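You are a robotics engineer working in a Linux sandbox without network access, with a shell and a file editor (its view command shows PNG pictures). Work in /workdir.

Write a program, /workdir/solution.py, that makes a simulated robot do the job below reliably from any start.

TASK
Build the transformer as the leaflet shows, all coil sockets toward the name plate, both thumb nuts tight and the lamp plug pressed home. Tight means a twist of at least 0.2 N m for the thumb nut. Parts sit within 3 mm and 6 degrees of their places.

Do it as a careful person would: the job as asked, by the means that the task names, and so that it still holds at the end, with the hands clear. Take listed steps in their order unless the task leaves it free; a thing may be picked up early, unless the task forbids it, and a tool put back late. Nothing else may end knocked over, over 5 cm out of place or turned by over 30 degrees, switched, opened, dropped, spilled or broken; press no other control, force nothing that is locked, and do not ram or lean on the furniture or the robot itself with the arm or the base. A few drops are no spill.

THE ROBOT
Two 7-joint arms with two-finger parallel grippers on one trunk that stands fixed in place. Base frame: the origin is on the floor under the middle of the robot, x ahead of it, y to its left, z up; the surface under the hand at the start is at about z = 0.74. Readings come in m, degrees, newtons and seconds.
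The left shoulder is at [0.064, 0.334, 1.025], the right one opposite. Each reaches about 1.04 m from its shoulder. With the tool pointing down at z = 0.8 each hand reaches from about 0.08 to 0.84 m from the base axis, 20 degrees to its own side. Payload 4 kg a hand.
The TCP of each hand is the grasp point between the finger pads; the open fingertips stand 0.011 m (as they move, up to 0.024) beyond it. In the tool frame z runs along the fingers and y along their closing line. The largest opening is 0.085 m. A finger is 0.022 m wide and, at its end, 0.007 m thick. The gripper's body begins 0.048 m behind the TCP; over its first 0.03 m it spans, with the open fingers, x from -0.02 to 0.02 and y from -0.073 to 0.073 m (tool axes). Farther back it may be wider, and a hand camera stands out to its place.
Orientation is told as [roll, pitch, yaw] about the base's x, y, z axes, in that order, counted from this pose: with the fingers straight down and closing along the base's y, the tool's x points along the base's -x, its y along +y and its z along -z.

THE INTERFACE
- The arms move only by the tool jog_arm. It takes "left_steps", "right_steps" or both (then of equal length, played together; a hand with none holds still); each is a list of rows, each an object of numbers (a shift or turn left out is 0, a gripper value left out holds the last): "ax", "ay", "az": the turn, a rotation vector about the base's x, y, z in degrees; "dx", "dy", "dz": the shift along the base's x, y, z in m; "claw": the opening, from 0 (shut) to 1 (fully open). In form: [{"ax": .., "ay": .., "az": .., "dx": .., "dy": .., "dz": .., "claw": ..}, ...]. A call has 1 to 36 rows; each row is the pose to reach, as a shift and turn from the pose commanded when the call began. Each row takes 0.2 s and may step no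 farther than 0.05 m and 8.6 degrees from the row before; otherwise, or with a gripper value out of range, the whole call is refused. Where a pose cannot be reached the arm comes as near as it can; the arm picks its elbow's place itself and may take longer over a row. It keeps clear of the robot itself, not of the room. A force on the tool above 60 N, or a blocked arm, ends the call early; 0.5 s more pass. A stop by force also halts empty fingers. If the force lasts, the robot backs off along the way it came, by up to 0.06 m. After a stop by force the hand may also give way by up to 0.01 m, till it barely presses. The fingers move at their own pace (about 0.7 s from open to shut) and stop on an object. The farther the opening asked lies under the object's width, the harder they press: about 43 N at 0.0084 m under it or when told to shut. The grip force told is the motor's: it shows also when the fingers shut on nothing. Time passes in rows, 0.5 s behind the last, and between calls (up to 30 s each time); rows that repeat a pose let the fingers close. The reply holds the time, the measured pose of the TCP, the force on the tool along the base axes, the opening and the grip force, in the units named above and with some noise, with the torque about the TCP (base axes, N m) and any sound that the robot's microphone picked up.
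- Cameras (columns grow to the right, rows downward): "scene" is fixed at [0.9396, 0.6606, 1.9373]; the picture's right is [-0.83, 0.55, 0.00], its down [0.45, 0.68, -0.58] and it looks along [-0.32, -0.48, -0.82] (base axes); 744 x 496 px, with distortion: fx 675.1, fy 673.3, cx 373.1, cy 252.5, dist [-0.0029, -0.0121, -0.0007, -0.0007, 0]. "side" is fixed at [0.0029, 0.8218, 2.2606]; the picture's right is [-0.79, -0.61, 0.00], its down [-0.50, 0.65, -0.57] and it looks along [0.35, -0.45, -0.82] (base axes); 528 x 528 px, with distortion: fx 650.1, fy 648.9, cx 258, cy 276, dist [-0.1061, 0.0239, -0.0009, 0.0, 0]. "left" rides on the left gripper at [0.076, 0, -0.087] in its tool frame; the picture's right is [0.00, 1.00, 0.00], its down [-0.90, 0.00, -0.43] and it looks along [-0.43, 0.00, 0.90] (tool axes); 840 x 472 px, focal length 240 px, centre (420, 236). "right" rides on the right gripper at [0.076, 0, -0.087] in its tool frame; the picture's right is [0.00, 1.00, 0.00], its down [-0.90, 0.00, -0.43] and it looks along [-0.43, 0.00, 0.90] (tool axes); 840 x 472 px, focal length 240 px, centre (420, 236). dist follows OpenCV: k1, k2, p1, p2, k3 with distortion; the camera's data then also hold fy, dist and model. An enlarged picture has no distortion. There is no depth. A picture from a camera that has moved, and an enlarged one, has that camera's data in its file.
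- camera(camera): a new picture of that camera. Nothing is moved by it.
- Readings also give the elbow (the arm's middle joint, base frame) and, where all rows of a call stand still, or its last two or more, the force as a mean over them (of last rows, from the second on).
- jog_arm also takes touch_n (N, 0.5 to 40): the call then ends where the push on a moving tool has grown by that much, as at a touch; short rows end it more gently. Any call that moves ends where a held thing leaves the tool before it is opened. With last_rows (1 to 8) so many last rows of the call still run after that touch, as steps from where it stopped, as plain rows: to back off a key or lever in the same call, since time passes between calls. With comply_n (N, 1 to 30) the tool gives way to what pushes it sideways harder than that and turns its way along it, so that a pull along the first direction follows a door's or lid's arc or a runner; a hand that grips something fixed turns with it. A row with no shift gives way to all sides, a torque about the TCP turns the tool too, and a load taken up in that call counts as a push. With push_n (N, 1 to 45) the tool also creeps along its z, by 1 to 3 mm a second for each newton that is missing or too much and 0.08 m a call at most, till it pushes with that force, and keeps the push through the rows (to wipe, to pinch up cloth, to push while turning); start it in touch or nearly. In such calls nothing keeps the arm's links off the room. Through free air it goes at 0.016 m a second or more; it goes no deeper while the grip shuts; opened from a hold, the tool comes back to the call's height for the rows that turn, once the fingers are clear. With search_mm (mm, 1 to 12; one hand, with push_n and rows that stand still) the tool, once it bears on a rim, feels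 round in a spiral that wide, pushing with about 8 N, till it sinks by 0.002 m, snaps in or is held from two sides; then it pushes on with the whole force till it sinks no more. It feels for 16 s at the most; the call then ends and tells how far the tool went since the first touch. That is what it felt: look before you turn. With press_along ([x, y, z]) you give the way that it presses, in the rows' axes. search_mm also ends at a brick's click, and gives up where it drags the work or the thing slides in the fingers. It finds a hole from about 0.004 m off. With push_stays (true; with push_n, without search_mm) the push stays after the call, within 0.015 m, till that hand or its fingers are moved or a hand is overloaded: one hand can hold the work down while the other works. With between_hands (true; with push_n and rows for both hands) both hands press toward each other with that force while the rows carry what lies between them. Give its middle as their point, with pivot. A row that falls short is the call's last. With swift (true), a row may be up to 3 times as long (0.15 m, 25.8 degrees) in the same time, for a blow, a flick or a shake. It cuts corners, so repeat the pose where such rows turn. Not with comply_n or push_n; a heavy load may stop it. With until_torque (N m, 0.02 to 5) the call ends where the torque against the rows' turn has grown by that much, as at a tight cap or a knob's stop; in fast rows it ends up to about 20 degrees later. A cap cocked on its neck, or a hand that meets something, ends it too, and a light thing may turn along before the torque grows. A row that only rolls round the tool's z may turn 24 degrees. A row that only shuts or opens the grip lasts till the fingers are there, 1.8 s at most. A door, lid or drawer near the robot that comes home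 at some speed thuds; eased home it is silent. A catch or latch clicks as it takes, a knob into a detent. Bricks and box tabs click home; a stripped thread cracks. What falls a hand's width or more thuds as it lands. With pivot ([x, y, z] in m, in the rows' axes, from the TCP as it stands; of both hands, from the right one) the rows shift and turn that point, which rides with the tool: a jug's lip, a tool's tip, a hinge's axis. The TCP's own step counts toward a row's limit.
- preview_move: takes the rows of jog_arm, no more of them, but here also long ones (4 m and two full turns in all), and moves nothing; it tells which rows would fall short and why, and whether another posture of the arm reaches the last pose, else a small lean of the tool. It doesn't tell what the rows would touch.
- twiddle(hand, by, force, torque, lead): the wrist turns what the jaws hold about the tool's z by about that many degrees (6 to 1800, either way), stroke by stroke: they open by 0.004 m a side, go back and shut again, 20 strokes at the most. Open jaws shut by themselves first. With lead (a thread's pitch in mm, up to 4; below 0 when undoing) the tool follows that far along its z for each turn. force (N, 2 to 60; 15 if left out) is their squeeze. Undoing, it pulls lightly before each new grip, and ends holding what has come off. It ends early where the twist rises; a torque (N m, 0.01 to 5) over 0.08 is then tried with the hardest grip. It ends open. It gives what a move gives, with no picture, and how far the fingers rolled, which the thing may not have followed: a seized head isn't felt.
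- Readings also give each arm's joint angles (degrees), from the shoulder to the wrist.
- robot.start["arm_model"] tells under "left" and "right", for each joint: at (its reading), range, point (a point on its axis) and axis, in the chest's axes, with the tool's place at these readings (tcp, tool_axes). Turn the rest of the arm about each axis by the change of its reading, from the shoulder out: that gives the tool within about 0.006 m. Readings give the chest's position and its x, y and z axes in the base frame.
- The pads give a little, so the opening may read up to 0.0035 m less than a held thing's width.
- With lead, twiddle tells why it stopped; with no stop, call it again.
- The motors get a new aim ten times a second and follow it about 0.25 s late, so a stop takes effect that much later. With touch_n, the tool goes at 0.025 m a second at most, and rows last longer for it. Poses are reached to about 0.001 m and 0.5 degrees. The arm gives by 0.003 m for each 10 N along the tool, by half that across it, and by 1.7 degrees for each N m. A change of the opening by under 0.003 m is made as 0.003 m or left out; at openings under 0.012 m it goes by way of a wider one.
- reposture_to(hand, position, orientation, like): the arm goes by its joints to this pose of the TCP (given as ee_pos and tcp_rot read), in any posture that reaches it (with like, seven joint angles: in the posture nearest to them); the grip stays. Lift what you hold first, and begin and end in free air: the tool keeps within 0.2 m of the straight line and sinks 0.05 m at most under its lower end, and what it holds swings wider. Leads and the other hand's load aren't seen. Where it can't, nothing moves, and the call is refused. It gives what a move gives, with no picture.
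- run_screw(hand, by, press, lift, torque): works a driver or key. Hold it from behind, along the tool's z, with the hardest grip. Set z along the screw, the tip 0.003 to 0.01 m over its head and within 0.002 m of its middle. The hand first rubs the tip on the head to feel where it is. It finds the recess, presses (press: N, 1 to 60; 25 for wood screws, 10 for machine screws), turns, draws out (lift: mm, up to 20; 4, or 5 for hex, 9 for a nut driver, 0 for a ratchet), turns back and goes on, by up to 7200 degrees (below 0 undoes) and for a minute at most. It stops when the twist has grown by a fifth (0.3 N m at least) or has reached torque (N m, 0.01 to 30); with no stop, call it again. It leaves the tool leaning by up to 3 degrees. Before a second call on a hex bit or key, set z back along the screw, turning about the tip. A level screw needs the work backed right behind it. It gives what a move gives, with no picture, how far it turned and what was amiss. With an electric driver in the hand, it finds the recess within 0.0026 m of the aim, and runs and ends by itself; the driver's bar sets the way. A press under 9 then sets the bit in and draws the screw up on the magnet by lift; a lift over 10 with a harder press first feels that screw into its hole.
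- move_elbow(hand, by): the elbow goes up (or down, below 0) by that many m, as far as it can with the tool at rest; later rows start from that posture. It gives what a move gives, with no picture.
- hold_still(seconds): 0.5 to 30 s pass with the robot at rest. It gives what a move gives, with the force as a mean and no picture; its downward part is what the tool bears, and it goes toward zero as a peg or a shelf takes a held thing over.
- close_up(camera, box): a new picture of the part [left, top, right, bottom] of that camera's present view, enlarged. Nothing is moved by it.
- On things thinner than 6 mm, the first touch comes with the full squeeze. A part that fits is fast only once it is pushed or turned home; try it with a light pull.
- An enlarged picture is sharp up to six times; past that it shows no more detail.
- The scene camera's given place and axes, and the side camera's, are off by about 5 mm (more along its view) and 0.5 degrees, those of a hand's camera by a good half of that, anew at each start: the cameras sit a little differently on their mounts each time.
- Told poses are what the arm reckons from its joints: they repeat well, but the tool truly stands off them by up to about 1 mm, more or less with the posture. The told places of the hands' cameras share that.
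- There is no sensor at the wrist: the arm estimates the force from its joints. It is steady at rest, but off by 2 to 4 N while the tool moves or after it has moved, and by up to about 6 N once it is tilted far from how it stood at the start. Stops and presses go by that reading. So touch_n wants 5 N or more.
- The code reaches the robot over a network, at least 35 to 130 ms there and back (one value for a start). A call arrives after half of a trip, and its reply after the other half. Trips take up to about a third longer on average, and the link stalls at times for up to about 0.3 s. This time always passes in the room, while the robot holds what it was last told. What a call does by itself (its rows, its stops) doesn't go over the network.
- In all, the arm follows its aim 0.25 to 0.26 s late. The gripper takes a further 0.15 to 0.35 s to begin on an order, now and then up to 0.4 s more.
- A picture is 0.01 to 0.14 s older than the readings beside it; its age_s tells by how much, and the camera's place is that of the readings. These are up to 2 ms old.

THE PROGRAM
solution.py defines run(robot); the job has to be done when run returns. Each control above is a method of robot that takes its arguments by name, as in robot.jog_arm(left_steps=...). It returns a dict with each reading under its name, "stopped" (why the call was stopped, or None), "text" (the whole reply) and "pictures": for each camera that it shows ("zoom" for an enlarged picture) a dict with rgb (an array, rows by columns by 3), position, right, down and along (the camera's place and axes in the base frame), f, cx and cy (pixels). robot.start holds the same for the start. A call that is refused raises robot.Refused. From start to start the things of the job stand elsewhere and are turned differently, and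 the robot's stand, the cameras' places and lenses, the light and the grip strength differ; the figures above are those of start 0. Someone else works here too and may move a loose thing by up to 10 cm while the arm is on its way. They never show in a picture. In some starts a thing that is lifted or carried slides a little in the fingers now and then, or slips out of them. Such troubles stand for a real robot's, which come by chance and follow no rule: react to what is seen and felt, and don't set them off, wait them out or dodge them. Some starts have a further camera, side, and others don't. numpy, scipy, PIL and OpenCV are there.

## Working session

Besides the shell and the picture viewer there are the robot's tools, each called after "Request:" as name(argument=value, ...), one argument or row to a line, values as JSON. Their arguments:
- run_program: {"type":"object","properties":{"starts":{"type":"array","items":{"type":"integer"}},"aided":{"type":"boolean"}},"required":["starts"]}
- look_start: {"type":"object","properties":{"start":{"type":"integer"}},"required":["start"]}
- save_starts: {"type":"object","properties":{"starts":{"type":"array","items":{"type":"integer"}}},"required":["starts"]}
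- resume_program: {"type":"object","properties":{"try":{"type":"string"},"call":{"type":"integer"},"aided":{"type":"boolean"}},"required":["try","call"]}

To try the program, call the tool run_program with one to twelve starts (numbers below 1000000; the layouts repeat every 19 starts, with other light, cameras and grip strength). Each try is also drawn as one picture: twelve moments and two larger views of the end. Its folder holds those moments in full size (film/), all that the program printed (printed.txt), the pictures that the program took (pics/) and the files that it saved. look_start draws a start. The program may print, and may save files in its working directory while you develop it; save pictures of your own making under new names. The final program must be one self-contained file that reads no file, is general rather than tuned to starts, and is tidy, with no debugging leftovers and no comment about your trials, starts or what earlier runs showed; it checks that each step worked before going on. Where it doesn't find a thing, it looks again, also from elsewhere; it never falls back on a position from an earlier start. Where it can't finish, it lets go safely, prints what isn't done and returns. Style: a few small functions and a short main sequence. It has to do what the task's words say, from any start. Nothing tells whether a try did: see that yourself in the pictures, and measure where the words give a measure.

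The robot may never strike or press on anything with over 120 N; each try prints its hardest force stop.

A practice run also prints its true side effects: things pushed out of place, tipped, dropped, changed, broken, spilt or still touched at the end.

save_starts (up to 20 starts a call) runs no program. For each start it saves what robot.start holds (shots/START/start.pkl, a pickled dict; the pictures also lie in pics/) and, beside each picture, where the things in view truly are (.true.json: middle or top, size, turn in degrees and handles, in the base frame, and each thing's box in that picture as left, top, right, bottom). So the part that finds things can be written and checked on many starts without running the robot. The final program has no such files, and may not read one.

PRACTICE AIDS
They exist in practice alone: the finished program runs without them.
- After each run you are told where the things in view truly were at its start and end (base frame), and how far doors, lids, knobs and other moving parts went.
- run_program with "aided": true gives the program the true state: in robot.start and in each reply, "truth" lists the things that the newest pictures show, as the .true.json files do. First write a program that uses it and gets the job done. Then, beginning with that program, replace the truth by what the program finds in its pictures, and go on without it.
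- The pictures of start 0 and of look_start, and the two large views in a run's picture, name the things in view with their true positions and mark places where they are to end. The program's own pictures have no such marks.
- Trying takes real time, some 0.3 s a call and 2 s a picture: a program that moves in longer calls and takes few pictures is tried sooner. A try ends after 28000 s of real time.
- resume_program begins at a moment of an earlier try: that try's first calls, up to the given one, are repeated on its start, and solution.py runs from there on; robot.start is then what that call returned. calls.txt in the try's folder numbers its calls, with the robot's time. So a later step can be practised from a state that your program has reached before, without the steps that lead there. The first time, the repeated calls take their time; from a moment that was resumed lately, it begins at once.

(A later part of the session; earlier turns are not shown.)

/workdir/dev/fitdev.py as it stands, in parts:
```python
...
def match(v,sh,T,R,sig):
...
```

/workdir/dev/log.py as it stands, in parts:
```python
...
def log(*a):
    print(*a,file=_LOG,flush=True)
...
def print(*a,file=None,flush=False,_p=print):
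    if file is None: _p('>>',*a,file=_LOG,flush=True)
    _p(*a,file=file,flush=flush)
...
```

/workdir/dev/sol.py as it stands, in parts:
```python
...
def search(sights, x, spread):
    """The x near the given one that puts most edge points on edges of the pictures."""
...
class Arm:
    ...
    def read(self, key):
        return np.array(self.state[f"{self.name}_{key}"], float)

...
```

```bash
cd /workdir && cat > dev/slips.py <<'E'
import re,glob,sys
for d in sorted(sum((glob.glob(f'/workdir/runs/{p}_*') for p in sys.argv[1:]),[])):
    try: L=open(d+'/log.txt').read().split('\n')
    except FileNotFoundError: continue
    calls=[(i,l) for i,l in enumerate(L) if re.match(r'  #\d+ t',l)]
    G=lambda l:tuple(map(float,re.search(r' g([\d.]+)/(-?[\d.]+)',l).groups())); T=lambda l:float(re.search(r' t([\d.]+)',l)[1]); P=lambda l:re.search(r'-> \[(.*?)\]',l)[1].split()
    for k,(i,l) in enumerate(calls):
        if k>1 and G(calls[k-1][1])[1]>25 and calls[k-1][1].split()[2]==l.split()[2] and ('left the tool' in l or G(l)[0]<G(calls[k-1][1])[0]-5):
            j=k-1
            while G(calls[j-1][1])[1]>25: j-=1
            name=[x for x in L[:i] if x.startswith('==')][-1]
            print(d[-11:],name[3:],f'calls since grip {k-j} t {T(calls[k-1][1])-T(calls[j][1]):.1f}..{T(l)-T(calls[j][1]):.1f}','from',*P(calls[j][1]),'to',*P(l),re.search(r'jog_\d+',l)[0],*re.findall(r'in row \d+',l))
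E
python3 dev/slips.py 012 013 014 015 016 017 018 019 021 | cut -c1-170
```

```text
017_start10 green coil calls since grip 1 t 0.0..1.5 from 439.8 -308.5 764.1 to 440.3 -308.5 788.9 jog_5 in row 5
/017_start6 yoke calls since grip 1 t 0.0..1.6 from 462.6 84.3 767.8 to 462.7 84.3 792.6 jog_5 in row 5Traceback (most recent call last):
  File "/workdir/dev/slips.py", line 11, in <module>
    name=[x for x in L[:i] if x.startswith('==')][-1]
         ~~~~~~~~~~~~~~~~~~~~~~~~~~~~~~~~~~~~~~~~^^^^
IndexError: list index out of range
```

```bash
cd /workdir && ls && wc -l src/* && cat src/1_geometry.py src/2_*.py
```

```text
dev
pics
runs
shots
solution.py
src
start0
  170 src/1_geometry.py
  116 src/2_kit.py
  235 src/3_vision.py
  151 src/4_arm.py
  190 src/5_bench.py
   99 src/6_plan.py
  314 src/7_work.py
 1275 total
"""Builds the demountable transformer: core, three coils, yoke, clamp bar, two thumb nuts, lamp plug.

Things are found by colour in wide pictures of the hand cameras and measured by fitting their edges in
enlarged ones. Poses are 4x4 matrices in m, angles are in degrees, shapes are given in mm.
"""
from collections import namedtuple
from functools import lru_cache
from itertools import product

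import cv2
import numpy as np
from scipy.ndimage import maximum_filter1d, uniform_filter1d
from scipy.spatial.transform import Rotation

MM = 0.001
X, Y, Z = np.eye(3)


class Setback(Exception):
    """A step did not work out; it may be tried again."""


# ---------------------------------------------------------------- geometry

def frame(at=(0, 0, 0), turn=(0, 0, 0)):
    """A pose from a place and a rotation vector."""
    pose = np.eye(4)
    pose[:3, :3] = cv2.Rodrigues(np.radians(np.asarray(turn, float)))[0]
    pose[:3, 3] = at
    return pose


def inv(pose):
    return np.linalg.inv(pose)


def carry(pose, points):
    return np.asarray(points) @ pose[:3, :3].T + pose[:3, 3]


def raised(pose, by):
    return frame(by * Z) @ pose


def nudged(pose, by):
    """The pose shifted (mm) and turned about its own origin, both along the outer axes."""
    return frame(pose[:3, 3] + by[:3] * MM, by[3:6]) @ frame(-pose[:3, 3]) @ pose


def turn_of(pose):
    return Rotation.from_matrix(pose[:3, :3]).as_rotvec(degrees=True)


def apart(a, b):
    """Distance and angle between two poses."""
    return np.linalg.norm(a[:3, 3] - b[:3, 3]), np.linalg.norm(turn_of(inv(a) @ b))


def unit(v):
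    return v / np.maximum(np.linalg.norm(v, axis=-1, keepdims=True), 1e-12)


def wrap(angle):
    return (angle + 180) % 360 - 180


def heading(v):
    return np.degrees(np.arctan2(v[1], v[0]))


def box(x0, x1, y0, y1, z0, z1):
    """An upright prism: its outline counter-clockwise, its foot and its top."""
    (x0, x1), (y0, y1) = sorted((x0, x1)), sorted((y0, y1))
    return np.array([(x0, y0), (x1, y0), (x1, y1), (x0, y1)]) * MM, z0 * MM, z1 * MM


def rod(x, y, radius, z0, z1):
    angles = np.linspace(0, 2 * np.pi, 20 if radius > 2 else 10, endpoint=False)
    return np.c_[x + radius * np.cos(angles), y + radius * np.sin(angles)] * MM, z0 * MM, z1 * MM


def prism_planes(outline, z0, z1):
    out = unit(np.roll(outline, -1, 0) - outline) @ [[0, -1], [1, 0]]
    return np.vstack([np.c_[out, np.zeros(len(out)), -(out * outline).sum(1)], [0, 0, -1, z0], [0, 0, 1, -z1]])


def prism_edges(outline, z0, z1, pitch, most):
    """Points along the edges of a prism, their directions, and the normals of their two faces."""
    normals, rows = prism_planes(outline, z0, z1)[:-2, :3], []
    for i, (corner, after) in enumerate(zip(outline, np.roll(outline, -1, 0))):
        lines = [((*corner, z1), (*after, z1), Z)]
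        if z1 > z0:
            lines += [((*corner, z0), (*after, z0), -Z), ((*corner, z0), (*corner, z1), normals[i - 1])]
        for a, b, other in lines:
            way = np.subtract(b, a)
            count = np.clip(round(np.linalg.norm(way) / pitch), 1, most)
            rows += [(a + way * (k + 0.5) / count, unit(way), normals[i], other) for k in range(count)]
    return np.array(rows).transpose(1, 0, 2)


def egg_edges(z, radius, half_height):
    """The same for a fine mesh on an upright egg."""
    radii, rows = np.array([radius, radius, half_height]), []
    for up, about in product(range(-30, 80, 15), range(0, 360, 15)):
        out, east, north = (frame(turn=about * Z) @ frame(turn=-up * Y))[:3, :3].T
        rows += [((z * Z + out * radii) * MM, *unit(np.array([along * radii, (out + aside) / radii, (out - aside) / radii])))
                 for along, aside in ((east, 0.13 * north), (north, 0.13 * east * np.cos(np.radians(up))))]
    return np.array(rows).transpose(1, 0, 2)


class Shape:
    """Upright prisms: solids with crisp edges, flat marks on them, and bulk whose edges are too vague to fit.

    grain is the width (mm) of a pattern on its faces that must not be taken for edges, and most is how many
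    points an edge may have, so that long edges don't outvote short ones.
    """

    def __init__(self, solids, marks=(), bulk=(), eggs=(), grain=0.4, most=16):
        prisms, self.grain = [*solids, *bulk], grain
        planes = [prism_planes(*prism) for prism in prisms]
        self.planes, self.firsts = np.vstack(planes), np.cumsum([0] + [len(p) for p in planes[:-1]])
        self.hulls = [np.array([(*c, z) for c in outline for z in (z0, z1)]) for outline, z0, z1 in prisms]
        self.skin = np.vstack(self.hulls + [prism_edges(*prism, 5 * MM, 99)[0] for prism in prisms if len(prism[0]) < 9]
                              + [np.linspace(h[0::2].mean(0), h[1::2].mean(0), 20) for h in self.hulls])
        self.low, self.high = self.skin.min(0), self.skin.max(0)
        self.middle, self.radius = (self.low + self.high) / 2, np.linalg.norm(self.high - self.low) / 2
        edges = [self.exposed(prism_edges(*prism, 1.5 * MM, most)) for prism in solids]
        edges += [prism_edges(*mark, 1.5 * MM, most) for mark in marks] + [egg_edges(*egg) for egg in eggs]
        self.points, self.tangents, self.side_a, self.side_b = np.hstack([np.zeros((4, 0, 3))] + edges)

    def exposed(self, edges):
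        """Drops the edge points that lie flush with another prism or inside it."""
        points, _, a, b = edges
        filled = sum(self.distance(points + 0.2 * MM * side) < 0 for side in (a - b, b - a, a + b))
        return edges[:, (filled % 2 == 0) | ((a * b).sum(1) > 0.5) & (filled < 3)]

    def distance(self, points):
        heights = points @ self.planes[:, :3].T + self.planes[:, 3]
        return np.maximum.reduceat(heights, self.firsts, axis=1).min(1)

    def hides(self, points, eye):
        """Which points have this shape between them and the eye."""
        heights = points @ self.planes[:, :3].T + self.planes[:, 3] + 0.05 * MM
        slopes = (eye - points) @ self.planes[:, :3].T + 1e-12
        enter = np.maximum.reduceat(np.where(slopes < 0, -heights / slopes, 0), self.firsts, axis=1)
        leave = np.minimum.reduceat(np.where(slopes > 0, -heights / slopes, 1), self.firsts, axis=1)
        return ((np.maximum(enter, 0) < leave) & (leave < 1)).any(1)

    def seen_from(self, eye):
        """The edge points in view; of a round wall only its outline counts."""
        rays = eye - self.points
        round_wall = (self.side_a * self.side_b).sum(1) > 0.5
        seen = ~round_wall | ((rays * self.side_a).sum(1) * (rays * self.side_b).sum(1) < 0)
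        seen[seen] = ~self.hides(self.points[seen], eye)
        return seen


def clearance(shape, pose, things, table=0.0):
    """How near a shape comes to the table or any of the things (shape, pose), counted up to 0.04 m."""
    least = min(0.04, (shape.skin @ pose[2, :3]).min() + pose[2, 3] - table)
    for other, place in things:
        for a, b, between in ((shape, other, inv(place) @ pose), (other, shape, inv(pose) @ place)):
            middle = carry(between, a.middle)
            if np.linalg.norm(middle - np.clip(middle, b.low, b.high)) > a.radius + max(least, 0):
                break
            points = carry(between, a.skin)
            points = points[((points > b.low - least) & (points < b.high + least)).all(1)]
            if len(points):
                least = min(least, b.distance(points).min())
    return least


# ---------------------------------------------------------------- the kit
# The base's origin is on the table between its studs, with the name plate toward -x. A part's axes
# are the base's when it is built in. Its rests are the ways in which it can lie, the usual one first;
# its twins are the turns that leave it looking the same.

Kind = namedtuple("Kind", "shape colour rests twins pinches", defaults=((), ()))
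Step = namedtuple("Step", "kind seat slide proud", defaults=(0,))
BOTH = (-1, 1)
LEVEL, HALF_TURN = frame(), frame(turn=180 * Z)
ON_SIDE, ON_BACK, UPSIDE_DOWN = frame(turn=90 * X), frame(turn=90 * Y), frame(turn=180 * X)


def pinch(x, y, z, axis, width):
    """Where the jaws can take a part: the middle between them, their closing line and their opening."""
    return np.array([x, y, z]) * MM, axis, width * MM


def coil(colour, height, front, label, sockets=()):
    marks = [box(-10.75, 10.75, -10.75, 10.75, z, z) for z in (0, height)]
    marks += [(np.array([(-front, -20.2), (-front, 20.2)]) * MM, *np.array(label) * MM), *sockets]
    shape = Shape([box(-24, 24, -24, 24, z, z + 2.3) for z in (0, height - 2.3)] + [box(-front, -24, -24, 24, 0, height)],
                  marks, [box(-24, 21, -21, 21, 2.3, height - 2.3)])
    pinches = [pinch(12 - front / 2, 0, height / 2, X, 24 + front), pinch(-38 if sockets else 0, 0, height / 2, Y, 48)]
    return Kind(shape, colour, [LEVEL, ON_SIDE, inv(ON_SIDE), ON_BACK, inv(ON_BACK), UPSIDE_DOWN], [LEVEL], pinches)


def base_shape():
    solids, marks = [box(-61, 47, -99, 99, 0, 12)], [box(-60, -45.7, -60, 60, 12.2, 12.2)]
    for s in BOTH:
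        solids += [box(t * 12.2, t * 22.8, s * 20.1, s * 55.7, 12, 32) for t in BOTH]
        solids += [box(-10.4, 10.4, s * 45.4, s * 55.7, 12, 32), rod(0, s * 82, 5.4, 12, 104), rod(0, s * 82, 2.85, 104, 125)]
        marks += [rod(0, s * 112, 4.5, 7.7, 7.7)]
    return Shape(solids, marks, [box(-12, 12, -123, 123, 0, 4)], most=50)


BASE = Kind(base_shape(), "grey", [LEVEL], [LEVEL])
HOLDER = Kind(Shape([box(-20, 20, -30, 30, 0, 20)]), "tan", [LEVEL], [LEVEL, HALF_TURN])
LEAFLET = Shape([], bulk=[(np.array([(-0.005, 0), (0.19, 0), (0.125, 0.275)]), -0.22, 0.22)])  # its z lies level
CORE = Kind(Shape([box(-10, 10, -45, 45, 0, 20)] + [box(-10, 10, s * 25, s * 45, 20, 71) for s in BOTH],
                  [box(-9.7, 9.7, s * 26.2, s * 43.8, 72, 72) for s in BOTH], grain=1.3),
            "dark", [LEVEL, ON_BACK], [LEVEL, HALF_TURN],
            [pinch(0, 0, 16, X, 20)] + [pinch(0, s * 35, 40, Y, 20) for s in BOTH])
RED, GREEN = coil("red", 48, 31, (14.2, 21.5)), coil("green", 24, 31, (14.2, 21.5))
YELLOW = coil("yellow", 24, 52, (7.3, 16.7), [rod(-40, s * 9.5, 4.3, 24.3, 24.3) for s in BOTH])
YOKE = Kind(Shape([box(-10, 10, -45, 45, 0, 20)], grain=1.3), "dark", [LEVEL], [LEVEL, HALF_TURN], [pinch(0, 0, 12, X, 20)])
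BAR = Kind(Shape([box(-11, 11, -95, 95, 0, 10)], [rod(0, s * 82, 3.85, 10, 10) for s in BOTH]),
           "light", [LEVEL], [LEVEL, HALF_TURN], [pinch(0, y, 5, X, 22) for y in (0, 25, -25)])
NUT = Kind(Shape([rod(0, 0, 12.4, 4.2, 14), rod(0, 0, 7.5, 0, 4.2)], [rod(0, 0, 3.4, z, z) for z in (0, 14)]), "dark",
           [LEVEL, ON_BACK, UPSIDE_DOWN], [frame(turn=angle * Z) for angle in range(0, 360, 30)],
           [pinch(0, 0, 11, frame(turn=angle * Z)[:3, 0], 26) for angle in range(0, 180, 30)])
PLUG = Kind(Shape([box(-8.7, 8.7, -18.8, 18.8, 0, 19.8), rod(0, 0, 5.5, 19.8, 25)] + [rod(0, s * 9.5, 2, -14.5, 0) for s in BOTH],
                  bulk=[rod(0, 0, 4.1, 25, 35)], eggs=[(30.2, 5.9, 7.4)], most=26),
            "light", [inv(ON_BACK), ON_SIDE], [LEVEL, HALF_TURN], [pinch(0, 0, 14, Y, 38)])

# In the leaflet's order: each part's seat (mm from the base's origin), how far it slides to get there,
# and how much of that is left to screwing or pressing.
STEPS = {
    "core": Step(CORE, (0, 0, 12), 20),
    "red coil": Step(RED, (0, 35, 32), 52),
    "green coil": Step(GREEN, (0, -35, 32), 52),
    "yellow coil": Step(YELLOW, (0, -35, 56), 28),
    "yoke": Step(YOKE, (0, 0, 84), 0),
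    "clamp bar": Step(BAR, (0, 0, 104), 22),
    "left nut": Step(NUT, (0, 82, 114), 12, 6),
    "right nut": Step(NUT, (0, -82, 114), 12, 6),
    "lamp plug": Step(PLUG, (-40, -35, 80), 15, 9),
}


def seat_of(name):
    return frame(np.array(STEPS[name].seat) * MM)


def lying(shape, rest, at, yaw):
    """The pose of a shape that rests on the table with its middle over a point of it."""
    centred = frame(turn=yaw * Z) @ rest @ frame(-shape.middle)
    return frame(at - carry(centred, shape.skin)[:, 2].min() * Z) @ centred


# ---------------------------------------------------------------- the hand, in its tool frame

OPEN = 0.085
DOWN = frame(turn=180 * Y)
CAMERA = frame((0.07635, 0, -0.08675), -25.55 * Y) @ frame(turn=90 * Z)
PAD_AXES = frame(turn=90 * X)
PAD_OUTLINE = np.array([(-11, -26.3), (11, -26.3), (11, 7), (9.8, 9.8), (7, 11), (-7, 11), (-9.8, 9.8), (-11, 7)]) * MM
PADS = Shape([(PAD_OUTLINE, 42.65 * MM, 49.25 * MM), (PAD_OUTLINE, -49.25 * MM, -42.65 * MM)], most=30)


def tool(at, yaw=0.0, pitch=0.0):
    """A pose of the hand: fingers down, pitched about their closing line, then turned about the upright."""
    return frame(at, yaw * Z) @ frame(turn=pitch * Y) @ DOWN


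def fingertip(gap):
    """How far the fingertips stand beyond the TCP; they swing forward as they close."""
    return np.sqrt(0.0575**2 - (gap / 2 - 0.0055)**2) - 0.033


@lru_cache(None)
def hand_shape(gap_mm):
    tip, half = fingertip(gap_mm * MM) / MM, gap_mm / 2
    bulk = [box(-20, 20, -73, 73, -100, -48), box(-41, 41, -41, 41, -300, -100), box(-61, -30, -18, 18, -136, -88),
            box(40, 108, -16, 16, -135, -88), box(40, 92, -46, 46, -190, -140)]
    for s in BOTH:
        bulk += [box(-7, 7, s * half, s * (half + 7), tip - 4, tip), box(-11, 11, s * half, s * (half + 7), tip - 40, tip - 3),
                 box(-8, 8, s * (half + 6), s * (half + 15), tip - 42, tip - 6),
                 box(-17, 17, s * half, s * (half + 32), tip - 55, tip - 38),
                 box(-20, 20, s * min(half, 12), s * max(half + 32, 56), -50, tip - 53)]
    return Shape([], bulk=bulk)


def hand(gap):
    return hand_shape(round(min(gap, OPEN) / MM))
```

```bash
cd /workdir && cat src/3_*.py src/4_*.py
```

```text
# ---------------------------------------------------------------- measuring by edges

Sight = namedtuple("Sight", "view shape place covers")
Fit = namedtuple("Fit", "pose quality evidence")
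TICK = 0.1


def camera_pose(picture):
    pose = frame(picture["position"])
    pose[:3, :3] = Rotation.from_matrix(np.c_[picture["right"], picture["down"], picture["along"]]).as_matrix()
    return pose


class View:
    """A picture of a hand's camera, with the true pose of that camera and of the hand."""

    def __init__(self, picture, mount, gap):
        self.rgb, self.f = np.asarray(picture["rgb"], np.float32), picture["f"]
        self.centre = np.array([picture["cx"], picture["cy"]]) - 0.5
        self.hand = camera_pose(picture) @ inv(CAMERA)
        self.pose = self.hand @ mount
        self.fingers = (hand(gap), self.hand)
        shade = cv2.GaussianBlur(np.log(self.rgb + 25), (0, 0), 0.8)
        self.tone = 2 * shade - shade.mean(2, keepdims=True)

    def pixels(self, points):
        local = carry(inv(self.pose), points)
        return self.f * local[..., :2] / np.maximum(local[..., 2:], 0.01) + self.centre

    def on_level(self, pixels, z):
        """Where the rays through these pixels meet a level plane."""
        rays = np.concatenate([(pixels - self.centre) / self.f, np.ones_like(pixels[..., :1])], -1) @ self.pose[:3, :3].T
        return self.pose[:3, 3] + rays * (z - self.pose[2, 3]) / np.minimum(rays[..., 2:], -1e-3)


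def trace(sight, x, reach):
    """For each edge point in view: how it moves across its edge with x (mm), and the picture's edges around it."""
    view, shape, place, covers = sight
    pose, eye = place(x), view.pose[:3, 3]
    seen = np.flatnonzero(shape.seen_from(carry(inv(pose), eye)))
    for cover, at in covers:
        seen = seen[~cover.hides(carry(inv(at) @ pose, shape.points[seen]), carry(inv(at), eye))]
    spots = view.pixels(carry(pose, shape.points[seen]))
    inside = ((spots > 4) & (spots < np.array(view.rgb.shape[1::-1]) - 5)).all(1)
    points, tangents, spots = shape.points[seen[inside]], shape.tangents[seen[inside]], spots[inside]
    ticks = np.arange(-reach, reach + TICK / 2, TICK)
    if not len(points):
        return np.zeros((0, len(x))), np.zeros((0, len(ticks)))
    along = unit(view.pixels(carry(pose, points + 0.1 * MM * tangents)) - spots)
    across, scale = along @ [[0, -1], [1, 0]], view.f * MM / carry(inv(view.pose) @ pose, points)[:, 2:]
    slopes = np.array([((view.pixels(carry(place(x + 0.01 * e), points)) - spots) * across / scale).sum(1) / 0.01
                       for e in np.eye(len(x))]).T
    width = round(max(shape.grain, 1.5 / np.median(scale)) / TICK)
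    offsets = (np.arange(len(ticks) + 2 * width - 1) - width + 0.5) * TICK - reach
    lines = spots[:, None] + (across * scale)[:, None] * offsets[:, None]
    profiles = sum(cv2.remap(view.tone, (lines + aside * (along * scale)[:, None]).astype(np.float32), None,
                             cv2.INTER_LINEAR, borderMode=cv2.BORDER_REPLICATE) for aside in (-0.5, 0, 0.5)) / 3
    sums = np.pad(np.cumsum(profiles, 1), ((0, 0), (1, 0), (0, 0)))
    steps = np.linalg.norm(sums[:, 2 * width:] - 2 * sums[:, width:-width] + sums[:, :-2 * width], axis=2) / width
    peaks = steps == maximum_filter1d(steps, 2 * (width // 2) + 1, axis=1)
    peaks[:, [0, -1]] = False
    return slopes, peaks * steps**2 / (steps**2 + 0.15**2)


def gather(sights, x, reach):
    slopes, ridges = zip(*(trace(sight, x, reach) for sight in sights))
    return np.vstack(slopes), np.vstack(ridges)


def search(sights, x, spread):
    """The x near the given one that puts most edge points on edges of the pictures."""
    reach = 12
    slopes, ridges = gather(sights, x, reach)
    if len(slopes) < 20:
        return x
    keep = slice(None, None, 1 + len(slopes) // 350)
    slopes, ridges, random = slopes[keep], ridges[keep], np.random.default_rng(0)
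    blur = int(np.clip(np.median(np.linalg.norm(slopes * spread, axis=1)) / 8, 0.2, 0.6) / TICK) * 2 + 1
    ridges = np.pad(uniform_filter1d(maximum_filter1d(ridges, blur, axis=1), blur, axis=1), ((0, 0), (1, 1)))
    tries = random.normal(size=(4000, len(x))) * spread
    for scatter in (0.25, 0.1, 0.04, 0):
        ticks = np.clip(np.rint((tries @ slopes.T + reach) / TICK).astype(int) + 1, 0, ridges.shape[1] - 1)
        scores = ridges[np.arange(len(slopes)), ticks].mean(1) - 0.003 * ((tries / spread)**2).sum(1)
        best = tries[np.argsort(-scores)[:40]]
        tries = np.vstack([best, np.repeat(best, 25, 0) + random.normal(size=(1000, len(x))) * spread * scatter])
    return x + best[0]


def settle(sights, x, spread, slacks=(0.6, 0.4, 0.25, 0.2)):
    """Pulls the edge points onto the nearest edges; gives x and the share of the points that lie on one."""
    for slack in slacks:
        reach = round(3 * slack, 1)
        slopes, ridges = gather(sights, x, reach)
        if len(slopes) < 20:
            return x, 0.0
        ticks = np.arange(ridges.shape[1]) * TICK - reach
        pulls = ridges * np.exp(-0.5 * (ticks / slack)**2)
        weights = pulls.max(1) * 8 * len(sights) / len(slopes) / 0.1**2
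        x = x + np.linalg.solve(slopes.T * weights @ slopes + np.diag(1 / spread**2),
                                slopes.T @ (weights * ticks[pulls.argmax(1)]) - x / spread**2)
    return x, ridges[:, abs(ticks) < 0.35].max(1).mean()


def fit(sights, spread):
    """Finds the x that lays the shapes' edges on the pictures', starting from 0 with this spread."""
    spread = np.asarray(spread, float)
    found = search(sights, search(sights, 0 * spread, spread), np.minimum(spread, spread / 4 + 0.2))
    return max((settle(sights, x, spread) for x in (found, 0 * spread)), key=lambda result: result[1])


def fit_pose(views, shape, pose, spread, covers=(), axes=LEVEL):
    """Fits a shape whose pose is given in these axes, free to shift (mm) along and turn about them by the spread.

    Each edge point that lies near an edge of a picture adds to the evidence, and each other one takes from it.
    """
    def moved(x):
        return nudged(pose @ frame(shape.middle), x) @ frame(-shape.middle)

    sights = [Sight(view, shape, lambda x: axes @ moved(x), [view.fingers, *covers]) for view in views]
    x, quality = fit(sights, spread)
    return Fit(moved(x), quality, (gather(sights, x, 0.9)[1].max(1) - 0.4).sum())


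def best_fit(views, shape, guesses, spread, covers=(), axes=LEVEL):
    return max((fit_pose(views, shape, guess, spread, covers, axes) for guess in guesses), key=lambda found: found.evidence)


# ---------------------------------------------------------------- finding by colour

REGION = np.array([(0.03, 0, 0), (0.37, 0.53, 0)])  # middle and half size of the work area, from the base


def silhouette(view, things, corner=(0, 0), size=None):
    mask = np.zeros(view.rgb.shape[:2] if size is None else size, np.uint8)
    for shape, pose in things:
        for hull in shape.hulls:
            points = carry(pose, hull)
            if carry(inv(view.pose), points)[:, 2].min() > 0.01:
                outline = cv2.convexHull(np.rint((view.pixels(points) - corner) * 16).astype(np.int32))
                cv2.fillConvexPoly(mask, outline, 1, shift=4)
    return mask


def grown(mask, pixels):
    return cv2.dilate(mask.astype(np.uint8), np.ones((2 * pixels + 1,) * 2, np.uint8)) > 0


def open_table(view, base, things):
    """The pixels that show the table round the base, with neither the fingers nor these things before it."""
    rows, columns = view.rgb.shape[:2]
    points = view.on_level(np.dstack(np.mgrid[1.5:rows:4, 1.5:columns:4][::-1]), base[2, 3])
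    shut = (abs(points - base[:3, 3] - REGION[0]) > REGION[1])[..., :2].any(2)
    for shape, pose in [view.fingers, *things]:
        shut |= shape.hides(carry(inv(pose), points.reshape(-1, 3)), carry(inv(pose), view.pose[:3, 3])).reshape(shut.shape)
    return ~grown(cv2.resize(shut.astype(np.uint8), (columns, rows), interpolation=cv2.INTER_NEAREST), 3)


def colour_masks(view, area):
    """Sorts the pixels of an area by colour; midway between the blue mat and the wood counts as neutral."""
    shade = np.log(cv2.GaussianBlur(view.rgb, (0, 0), 0.7) + 3)
    table = shade[area & (abs(shade @ [-0.5, 1, -0.5]) < 0.15)]
    warmth = table @ [1, 0, -1]
    cold, warm = np.percentile(warmth, [5, 85])
    shade -= (np.median(table[warmth < cold + 0.15], 0) + np.median(table[abs(warmth - warm) < 0.15], 0)) / 2
    warmth, green, light = shade @ [1, 0, -1], shade @ [-0.5, 1, -0.5], shade.mean(2)
    neutral, copper = (warmth > -0.25) & (warmth < 0.22) & (abs(green) < 0.15), (warmth > 0.95) & (green < 0.15)
    masks = {"red": (warmth > 0.4) & (green < -0.2), "green": (warmth < 0.3) & (green > 0.2),
             "yellow": (warmth > 0.6) & (green > 0.2), "light": neutral & (light > 0.12),
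             "tan": (warmth > 0.58) & (warmth < 1.1) & (abs(green - 0.06) < 0.1) & (light > -0.6),
             "grey": (warmth > -0.3) & (warmth < 0.22) & (abs(green) < 0.15),
             "dark": neutral & (light < 0.05) | (light < -0.55) & (abs(warmth - 0.25) < 0.5) & (abs(green) < 0.15)}
    for colour in ("red", "green", "yellow"):
        masks[colour] |= copper & grown(masks[colour], 12)
    return {colour: cv2.morphologyEx((mask & area).astype(np.uint8), cv2.MORPH_OPEN, np.ones((3, 3)))
            for colour, mask in masks.items()}


def match_outline(view, mask, blob, shape, pose):
    """Slides a shape's silhouette over a blob; gives how well it is filled and ringed by other colours, and where."""
    middle = carry(pose, shape.middle)
    spots = view.pixels(carry(pose, np.vstack(shape.hulls)))
    corner = np.floor(spots.min(0)) - 5
    size = (np.ceil(spots.max(0)) + 6 - corner).astype(int)
    inner = silhouette(view, [(shape, pose)], corner, size[::-1]) > 0
    inner &= ~grown(~inner, 1) | (np.indices(inner.shape).sum(0) % 2 == 0)
    ring = grown(inner, 4) & ~grown(inner, 1)
    low = blob[:2] - size // 2
    window = cv2.getRectSubPix(mask, tuple((blob[2:4] + size).tolist()), tuple((low + (blob[2:4] + size - 1) / 2).tolist()))
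    _, score, _, best = cv2.minMaxLoc(cv2.matchTemplate(window, np.float32(inner / inner.sum() - ring / ring.sum()), cv2.TM_CCORR))
    return score, frame(view.on_level(view.pixels(middle) + low + best - corner, middle[2]) - middle) @ pose


def spot(view, mask, kind, rest, table):
    """The poses (score, pose) at which a thing of this kind would explain a blob of its colour."""
    shape, found = kind.shape, []
    _, _, blobs, centres = cv2.connectedComponentsWithStats(mask)
    mask = np.pad(mask[1:-1, 1:-1], 1).astype(np.float32)
    yaws = np.arange(0, 360 / len(kind.twins) if abs(rest[2, 2]) > 0.5 else 360, 7.5)
    for blob, centre in zip(blobs[1:], centres[1:]):
        at = view.on_level(centre, lying(shape, rest, table * Z, 0)[2] @ [*shape.middle, 1]) * [1, 1, 0] + table * Z
        if 0.3 < blob[4] / max(1, silhouette(view, [(shape, lying(shape, rest, at, 0))]).sum()) < 8:
            found.append(max((match_outline(view, mask, blob, shape, lying(shape, rest, at, yaw)) for yaw in yaws),
                             key=lambda match: match[0]))
    return found


def agreement(looks, kind, pose):
    """How well a thing at this pose is filled by its colour and ringed by others, in all these pictures."""
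    counts = np.zeros(4)
    for view, area, masks in looks:
        inner = silhouette(view, [(kind.shape, pose)]) > 0
        parts = inner & area, grown(inner, 4) & ~grown(inner, 1) & area
        counts += [masks[kind.colour][part].sum() for part in parts] + [part.sum() for part in parts]
    return counts[0] / (counts[2] + 30) - counts[1] / (counts[3] + 30)


def sheet_foot(view, mask, table):
    """The length and the pose of the edge that a large light sheet turns to the robot."""
    outlines = cv2.findContours(mask, cv2.RETR_EXTERNAL, cv2.CHAIN_APPROX_SIMPLE)[0]
    sheets = cv2.drawContours(np.zeros_like(mask), outlines, -1, 1, cv2.FILLED)
    sheets = cv2.findNonZero(cv2.morphologyEx(sheets, cv2.MORPH_OPEN, np.ones((25, 25))))
    if sheets is None:
        return 0, None
    corners = view.on_level(cv2.convexHull(sheets)[:, 0].astype(float), table)
    lines = [frame(a, (heading(b - a) - 90) * Z) for a, b in zip(corners, np.roll(corners, -1, 0))]
    line = max(lines, key=lambda line: line[0, 0] > 0.9 and np.ptp(along_foot(line, corners)))
    ends = along_foot(line, corners)
    return np.ptp(ends) * (line[0, 0] > 0.9), line @ frame((ends.min() + ends.max()) / 2 * Y, 90 * X)


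def along_foot(line, corners):
    local = carry(inv(line), corners)
    return local[local[:, 0] < 0.012, 1]


# ---------------------------------------------------------------- the arms

UPPER_ARM, FOREARM, WRIST = 0.421, 0.314, 0.3095
SPAN = UPPER_ARM + FOREARM - 0.006
TABLE = 0.74


class Arm:
    def __init__(self, robot, name, side):
        self.robot, self.name, self.side, self.state = robot, name, side, robot.start
        self.shoulder = np.add(robot.start["chest position"], robot.start["arm_model"][name]["point"][1])
        self.wide = robot.start["pictures"][name]
        self.bias = (camera_pose(self.wide) @ inv(CAMERA))[:3, 3] - self.read("ee_pos")
        self.mount = CAMERA
        self.base = frame((0.6, 0, TABLE))  # where this arm reckons the transformer's base; at first only where to look
        self.home = tool((0.3, 0.46 * side, TABLE + 0.31), 180)

    def read(self, key):
        return np.array(self.state[f"{self.name}_{key}"], float)

    @property
    def pose(self):
        turn = Rotation.from_euler("xyz", self.read("tcp_rot"), degrees=True).as_rotvec(degrees=True)
        return frame(self.read("ee_pos") + self.bias, turn) @ DOWN

    @property
    def gap(self):
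        return float(self.read("finger_gap"))

    @property
    def parked(self):
        return apart(self.pose, self.home)[0] < 0.02

    @property
    def twisted(self):
        """Whether the joints have drifted far from the posture with the elbow up."""
        return abs(self.read("joint angles") - self.posture(self.pose)).max() > 60

    def grips(self, width):
        return self.read("finger_force") > 8 and -0.004 < self.gap - width < 0.002

    def to_wrist(self, pose):
        return carry(pose, -WRIST * Z) - self.shoulder

    def posture(self, pose):
        """The joint angles for a pose, with the elbow up."""
        line = self.to_wrist(pose)
        span = np.clip(np.linalg.norm(line), 0.2, SPAN)
        elbow = np.arccos((span**2 - UPPER_ARM**2 - FOREARM**2) / (2 * UPPER_ARM * FOREARM))
        lift, elbow = np.degrees([np.arccos(unit(line)[2]) - np.arcsin(FOREARM * np.sin(elbow) / span), elbow])
        wrist = inv(frame(turn=heading(line) * Z) @ frame(turn=(lift + elbow) * Y)) @ pose
        roll, bend, spin = heading(wrist[:2, 2]), np.degrees(np.arccos(wrist[2, 2])), -heading(wrist[2, :2])
        return np.array([-self.side * heading(line), lift, 0, elbow, self.side * roll, bend, self.side * spin])

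    def leeway(self, point):
        """How far a point stays inside the work area on this arm's side; beyond it there may be a wall."""
        return REGION[1, 1] - self.side * (point[1] - self.base[1, 3])

    def reaches(self, pose):
        line, (roll, bend, spin) = self.to_wrist(pose), abs(self.posture(pose)[4:])
        return (0.28 < np.linalg.norm(line) < SPAN and self.leeway(self.shoulder + line) > 0
                and roll < 110 and 15 < bend < 112 and spin < 168)

    def drawn_in(self, pose):
        """The pose, moved level toward the shoulder as far as needed to be within reach."""
        line = self.to_wrist(pose)
        excess = np.linalg.norm(line[:2]) - np.sqrt(SPAN**2 - line[2]**2)
        return frame(-max(excess, 0) * unit(line * [1, 1, 0])) @ pose

    def line(self, start, goal, step=0.04):
        """Poses on the straight way to the goal, turning the way round that the wrist can take."""
        ends = []
        for pose in (start, goal):
            yaw, outward = heading(pose[:, 1]) - 90, heading(self.to_wrist(pose))
            lean = turn_of(inv(tool(pose[:3, 3], yaw)) @ pose)
            ends.append(np.r_[pose[:3, 3], outward + wrap(yaw + 180 - outward) - 180, lean])
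        change = ends[1] - ends[0]
        if abs(wrap(change[3])) < 20:
            change[3] = wrap(change[3])
        count = int(max(np.linalg.norm(change[:3]) / step, np.linalg.norm(change[3:]) / 7.5)) + 1
        between = ends[0] + np.outer(np.arange(1, count + 1) / count, change)
        return [tool(p[:3], p[3]) @ frame(turn=p[4:]) for p in between]

    def call(self, control, **arguments):
        try:
            self.state = getattr(self.robot, control)(**arguments)
        except self.robot.Refused as refusal:
            raise Setback(f"the {self.name} arm refused: {refusal}") from refusal
        return self.state["stopped"]

    def play(self, poses, gap=None, start=None, **options):
        """Plays poses as the rows of a call; tells why the robot stopped, if it did."""
        start, rows = self.pose if start is None else start, []
        for pose in poses:
            move = np.r_[pose[:3, 3] - start[:3, 3], turn_of(pose @ inv(start))]
            rows.append(dict(zip(("dx", "dy", "dz", "ax", "ay", "az"), move.tolist())))
            if gap is not None:
                rows[-1]["claw"] = float(np.clip(gap / OPEN, 0, 1))
        return self.call("jog_arm", **{self.name + "_steps": rows}, **options)

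    def follow(self, poses, gap=None):
        """Goes through free air and makes sure that it got there.

        The elbow swings out as the hand turns: the less leeway it has, the shorter the calls, till it is raised again.
        """
        start, ahead, stopped = self.pose, poses + poses[-1:] * 3, None
        swing = 0.04 if max(pose[2, 2] for pose in poses) > -0.95 else 0.015
        while ahead and not stopped:
            rows = ahead[:int(np.clip(self.leeway(self.read("elbow")) / swing, 2, 22))]
            stopped = self.play(rows, gap, start)
            start, ahead = rows[-1], ahead[len(rows):]
            if not stopped and len(ahead) > 3 and self.leeway(self.read("elbow")) < 2 * swing:
                stopped = self.call("move_elbow", hand=self.name, by=0.3)
        distance, angle = apart(self.pose, poses[-1])
        if stopped or distance > 0.006 or angle > 2.5:
            raise Setback(f"the {self.name} hand didn't get through: {stopped or 'it fell short'}")

    def go(self, goal, step=0.03):
        self.follow([self.drawn_in(pose) for pose in self.line(self.pose, goal, step)])

    def set_gap(self, gap):
        self.play([self.pose] * 4, gap)

    def straighten(self, goal):
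        """Goes to a pose high in free air by the joints, so as to arrive with the elbow up."""
        angles = Rotation.from_matrix((goal @ DOWN)[:3, :3]).as_euler("xyz", degrees=True)
        self.call("reposture_to", hand=self.name, position=(goal[:3, 3] - self.bias).tolist(),
                  orientation=angles.tolist(), like=self.posture(goal).tolist())

    def untwist(self):
        """Takes the hand up and into the open, as far as it goes in this posture, and straightens the arm there."""
        self.call("move_elbow", hand=self.name, by=0.3)
        middle = tool((0.48, 0.2 * self.side, TABLE + 0.35), 180)
        for share in (Z, 1):
            self.play(self.line(self.pose, frame((middle - self.pose)[:3, 3] * share) @ self.pose))
        if self.pose[2, 3] > TABLE + 0.2:
            self.straighten(middle)

    def look(self, points=None):
        """A picture of this hand's camera, enlarged on these points if there are any."""
        if points is None:
            return View(self.robot.camera(camera=self.name)["pictures"][self.name], self.mount, self.gap)
        wide, local = self.wide, carry(inv(self.pose @ self.mount), points)
        size = np.array(wide["rgb"].shape[1::-1])
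        spots = np.clip(wide["f"] * local[:, :2] / np.maximum(local[:, 2:], 0.01) + [wide["cx"], wide["cy"]], 0, size)
        half = size / 2 * np.clip(((np.ptp(spots, axis=0) + 30) / size).max(), 1 / 6, 0.8)
        middle = np.clip((spots.min(0) + spots.max(0)) / 2, half, size - half)
        reply = self.robot.close_up(camera=self.name, box=[int(edge) for edge in (*middle - half, *middle + half)])
        return View(reply["pictures"]["zoom"], self.mount, self.gap)
```

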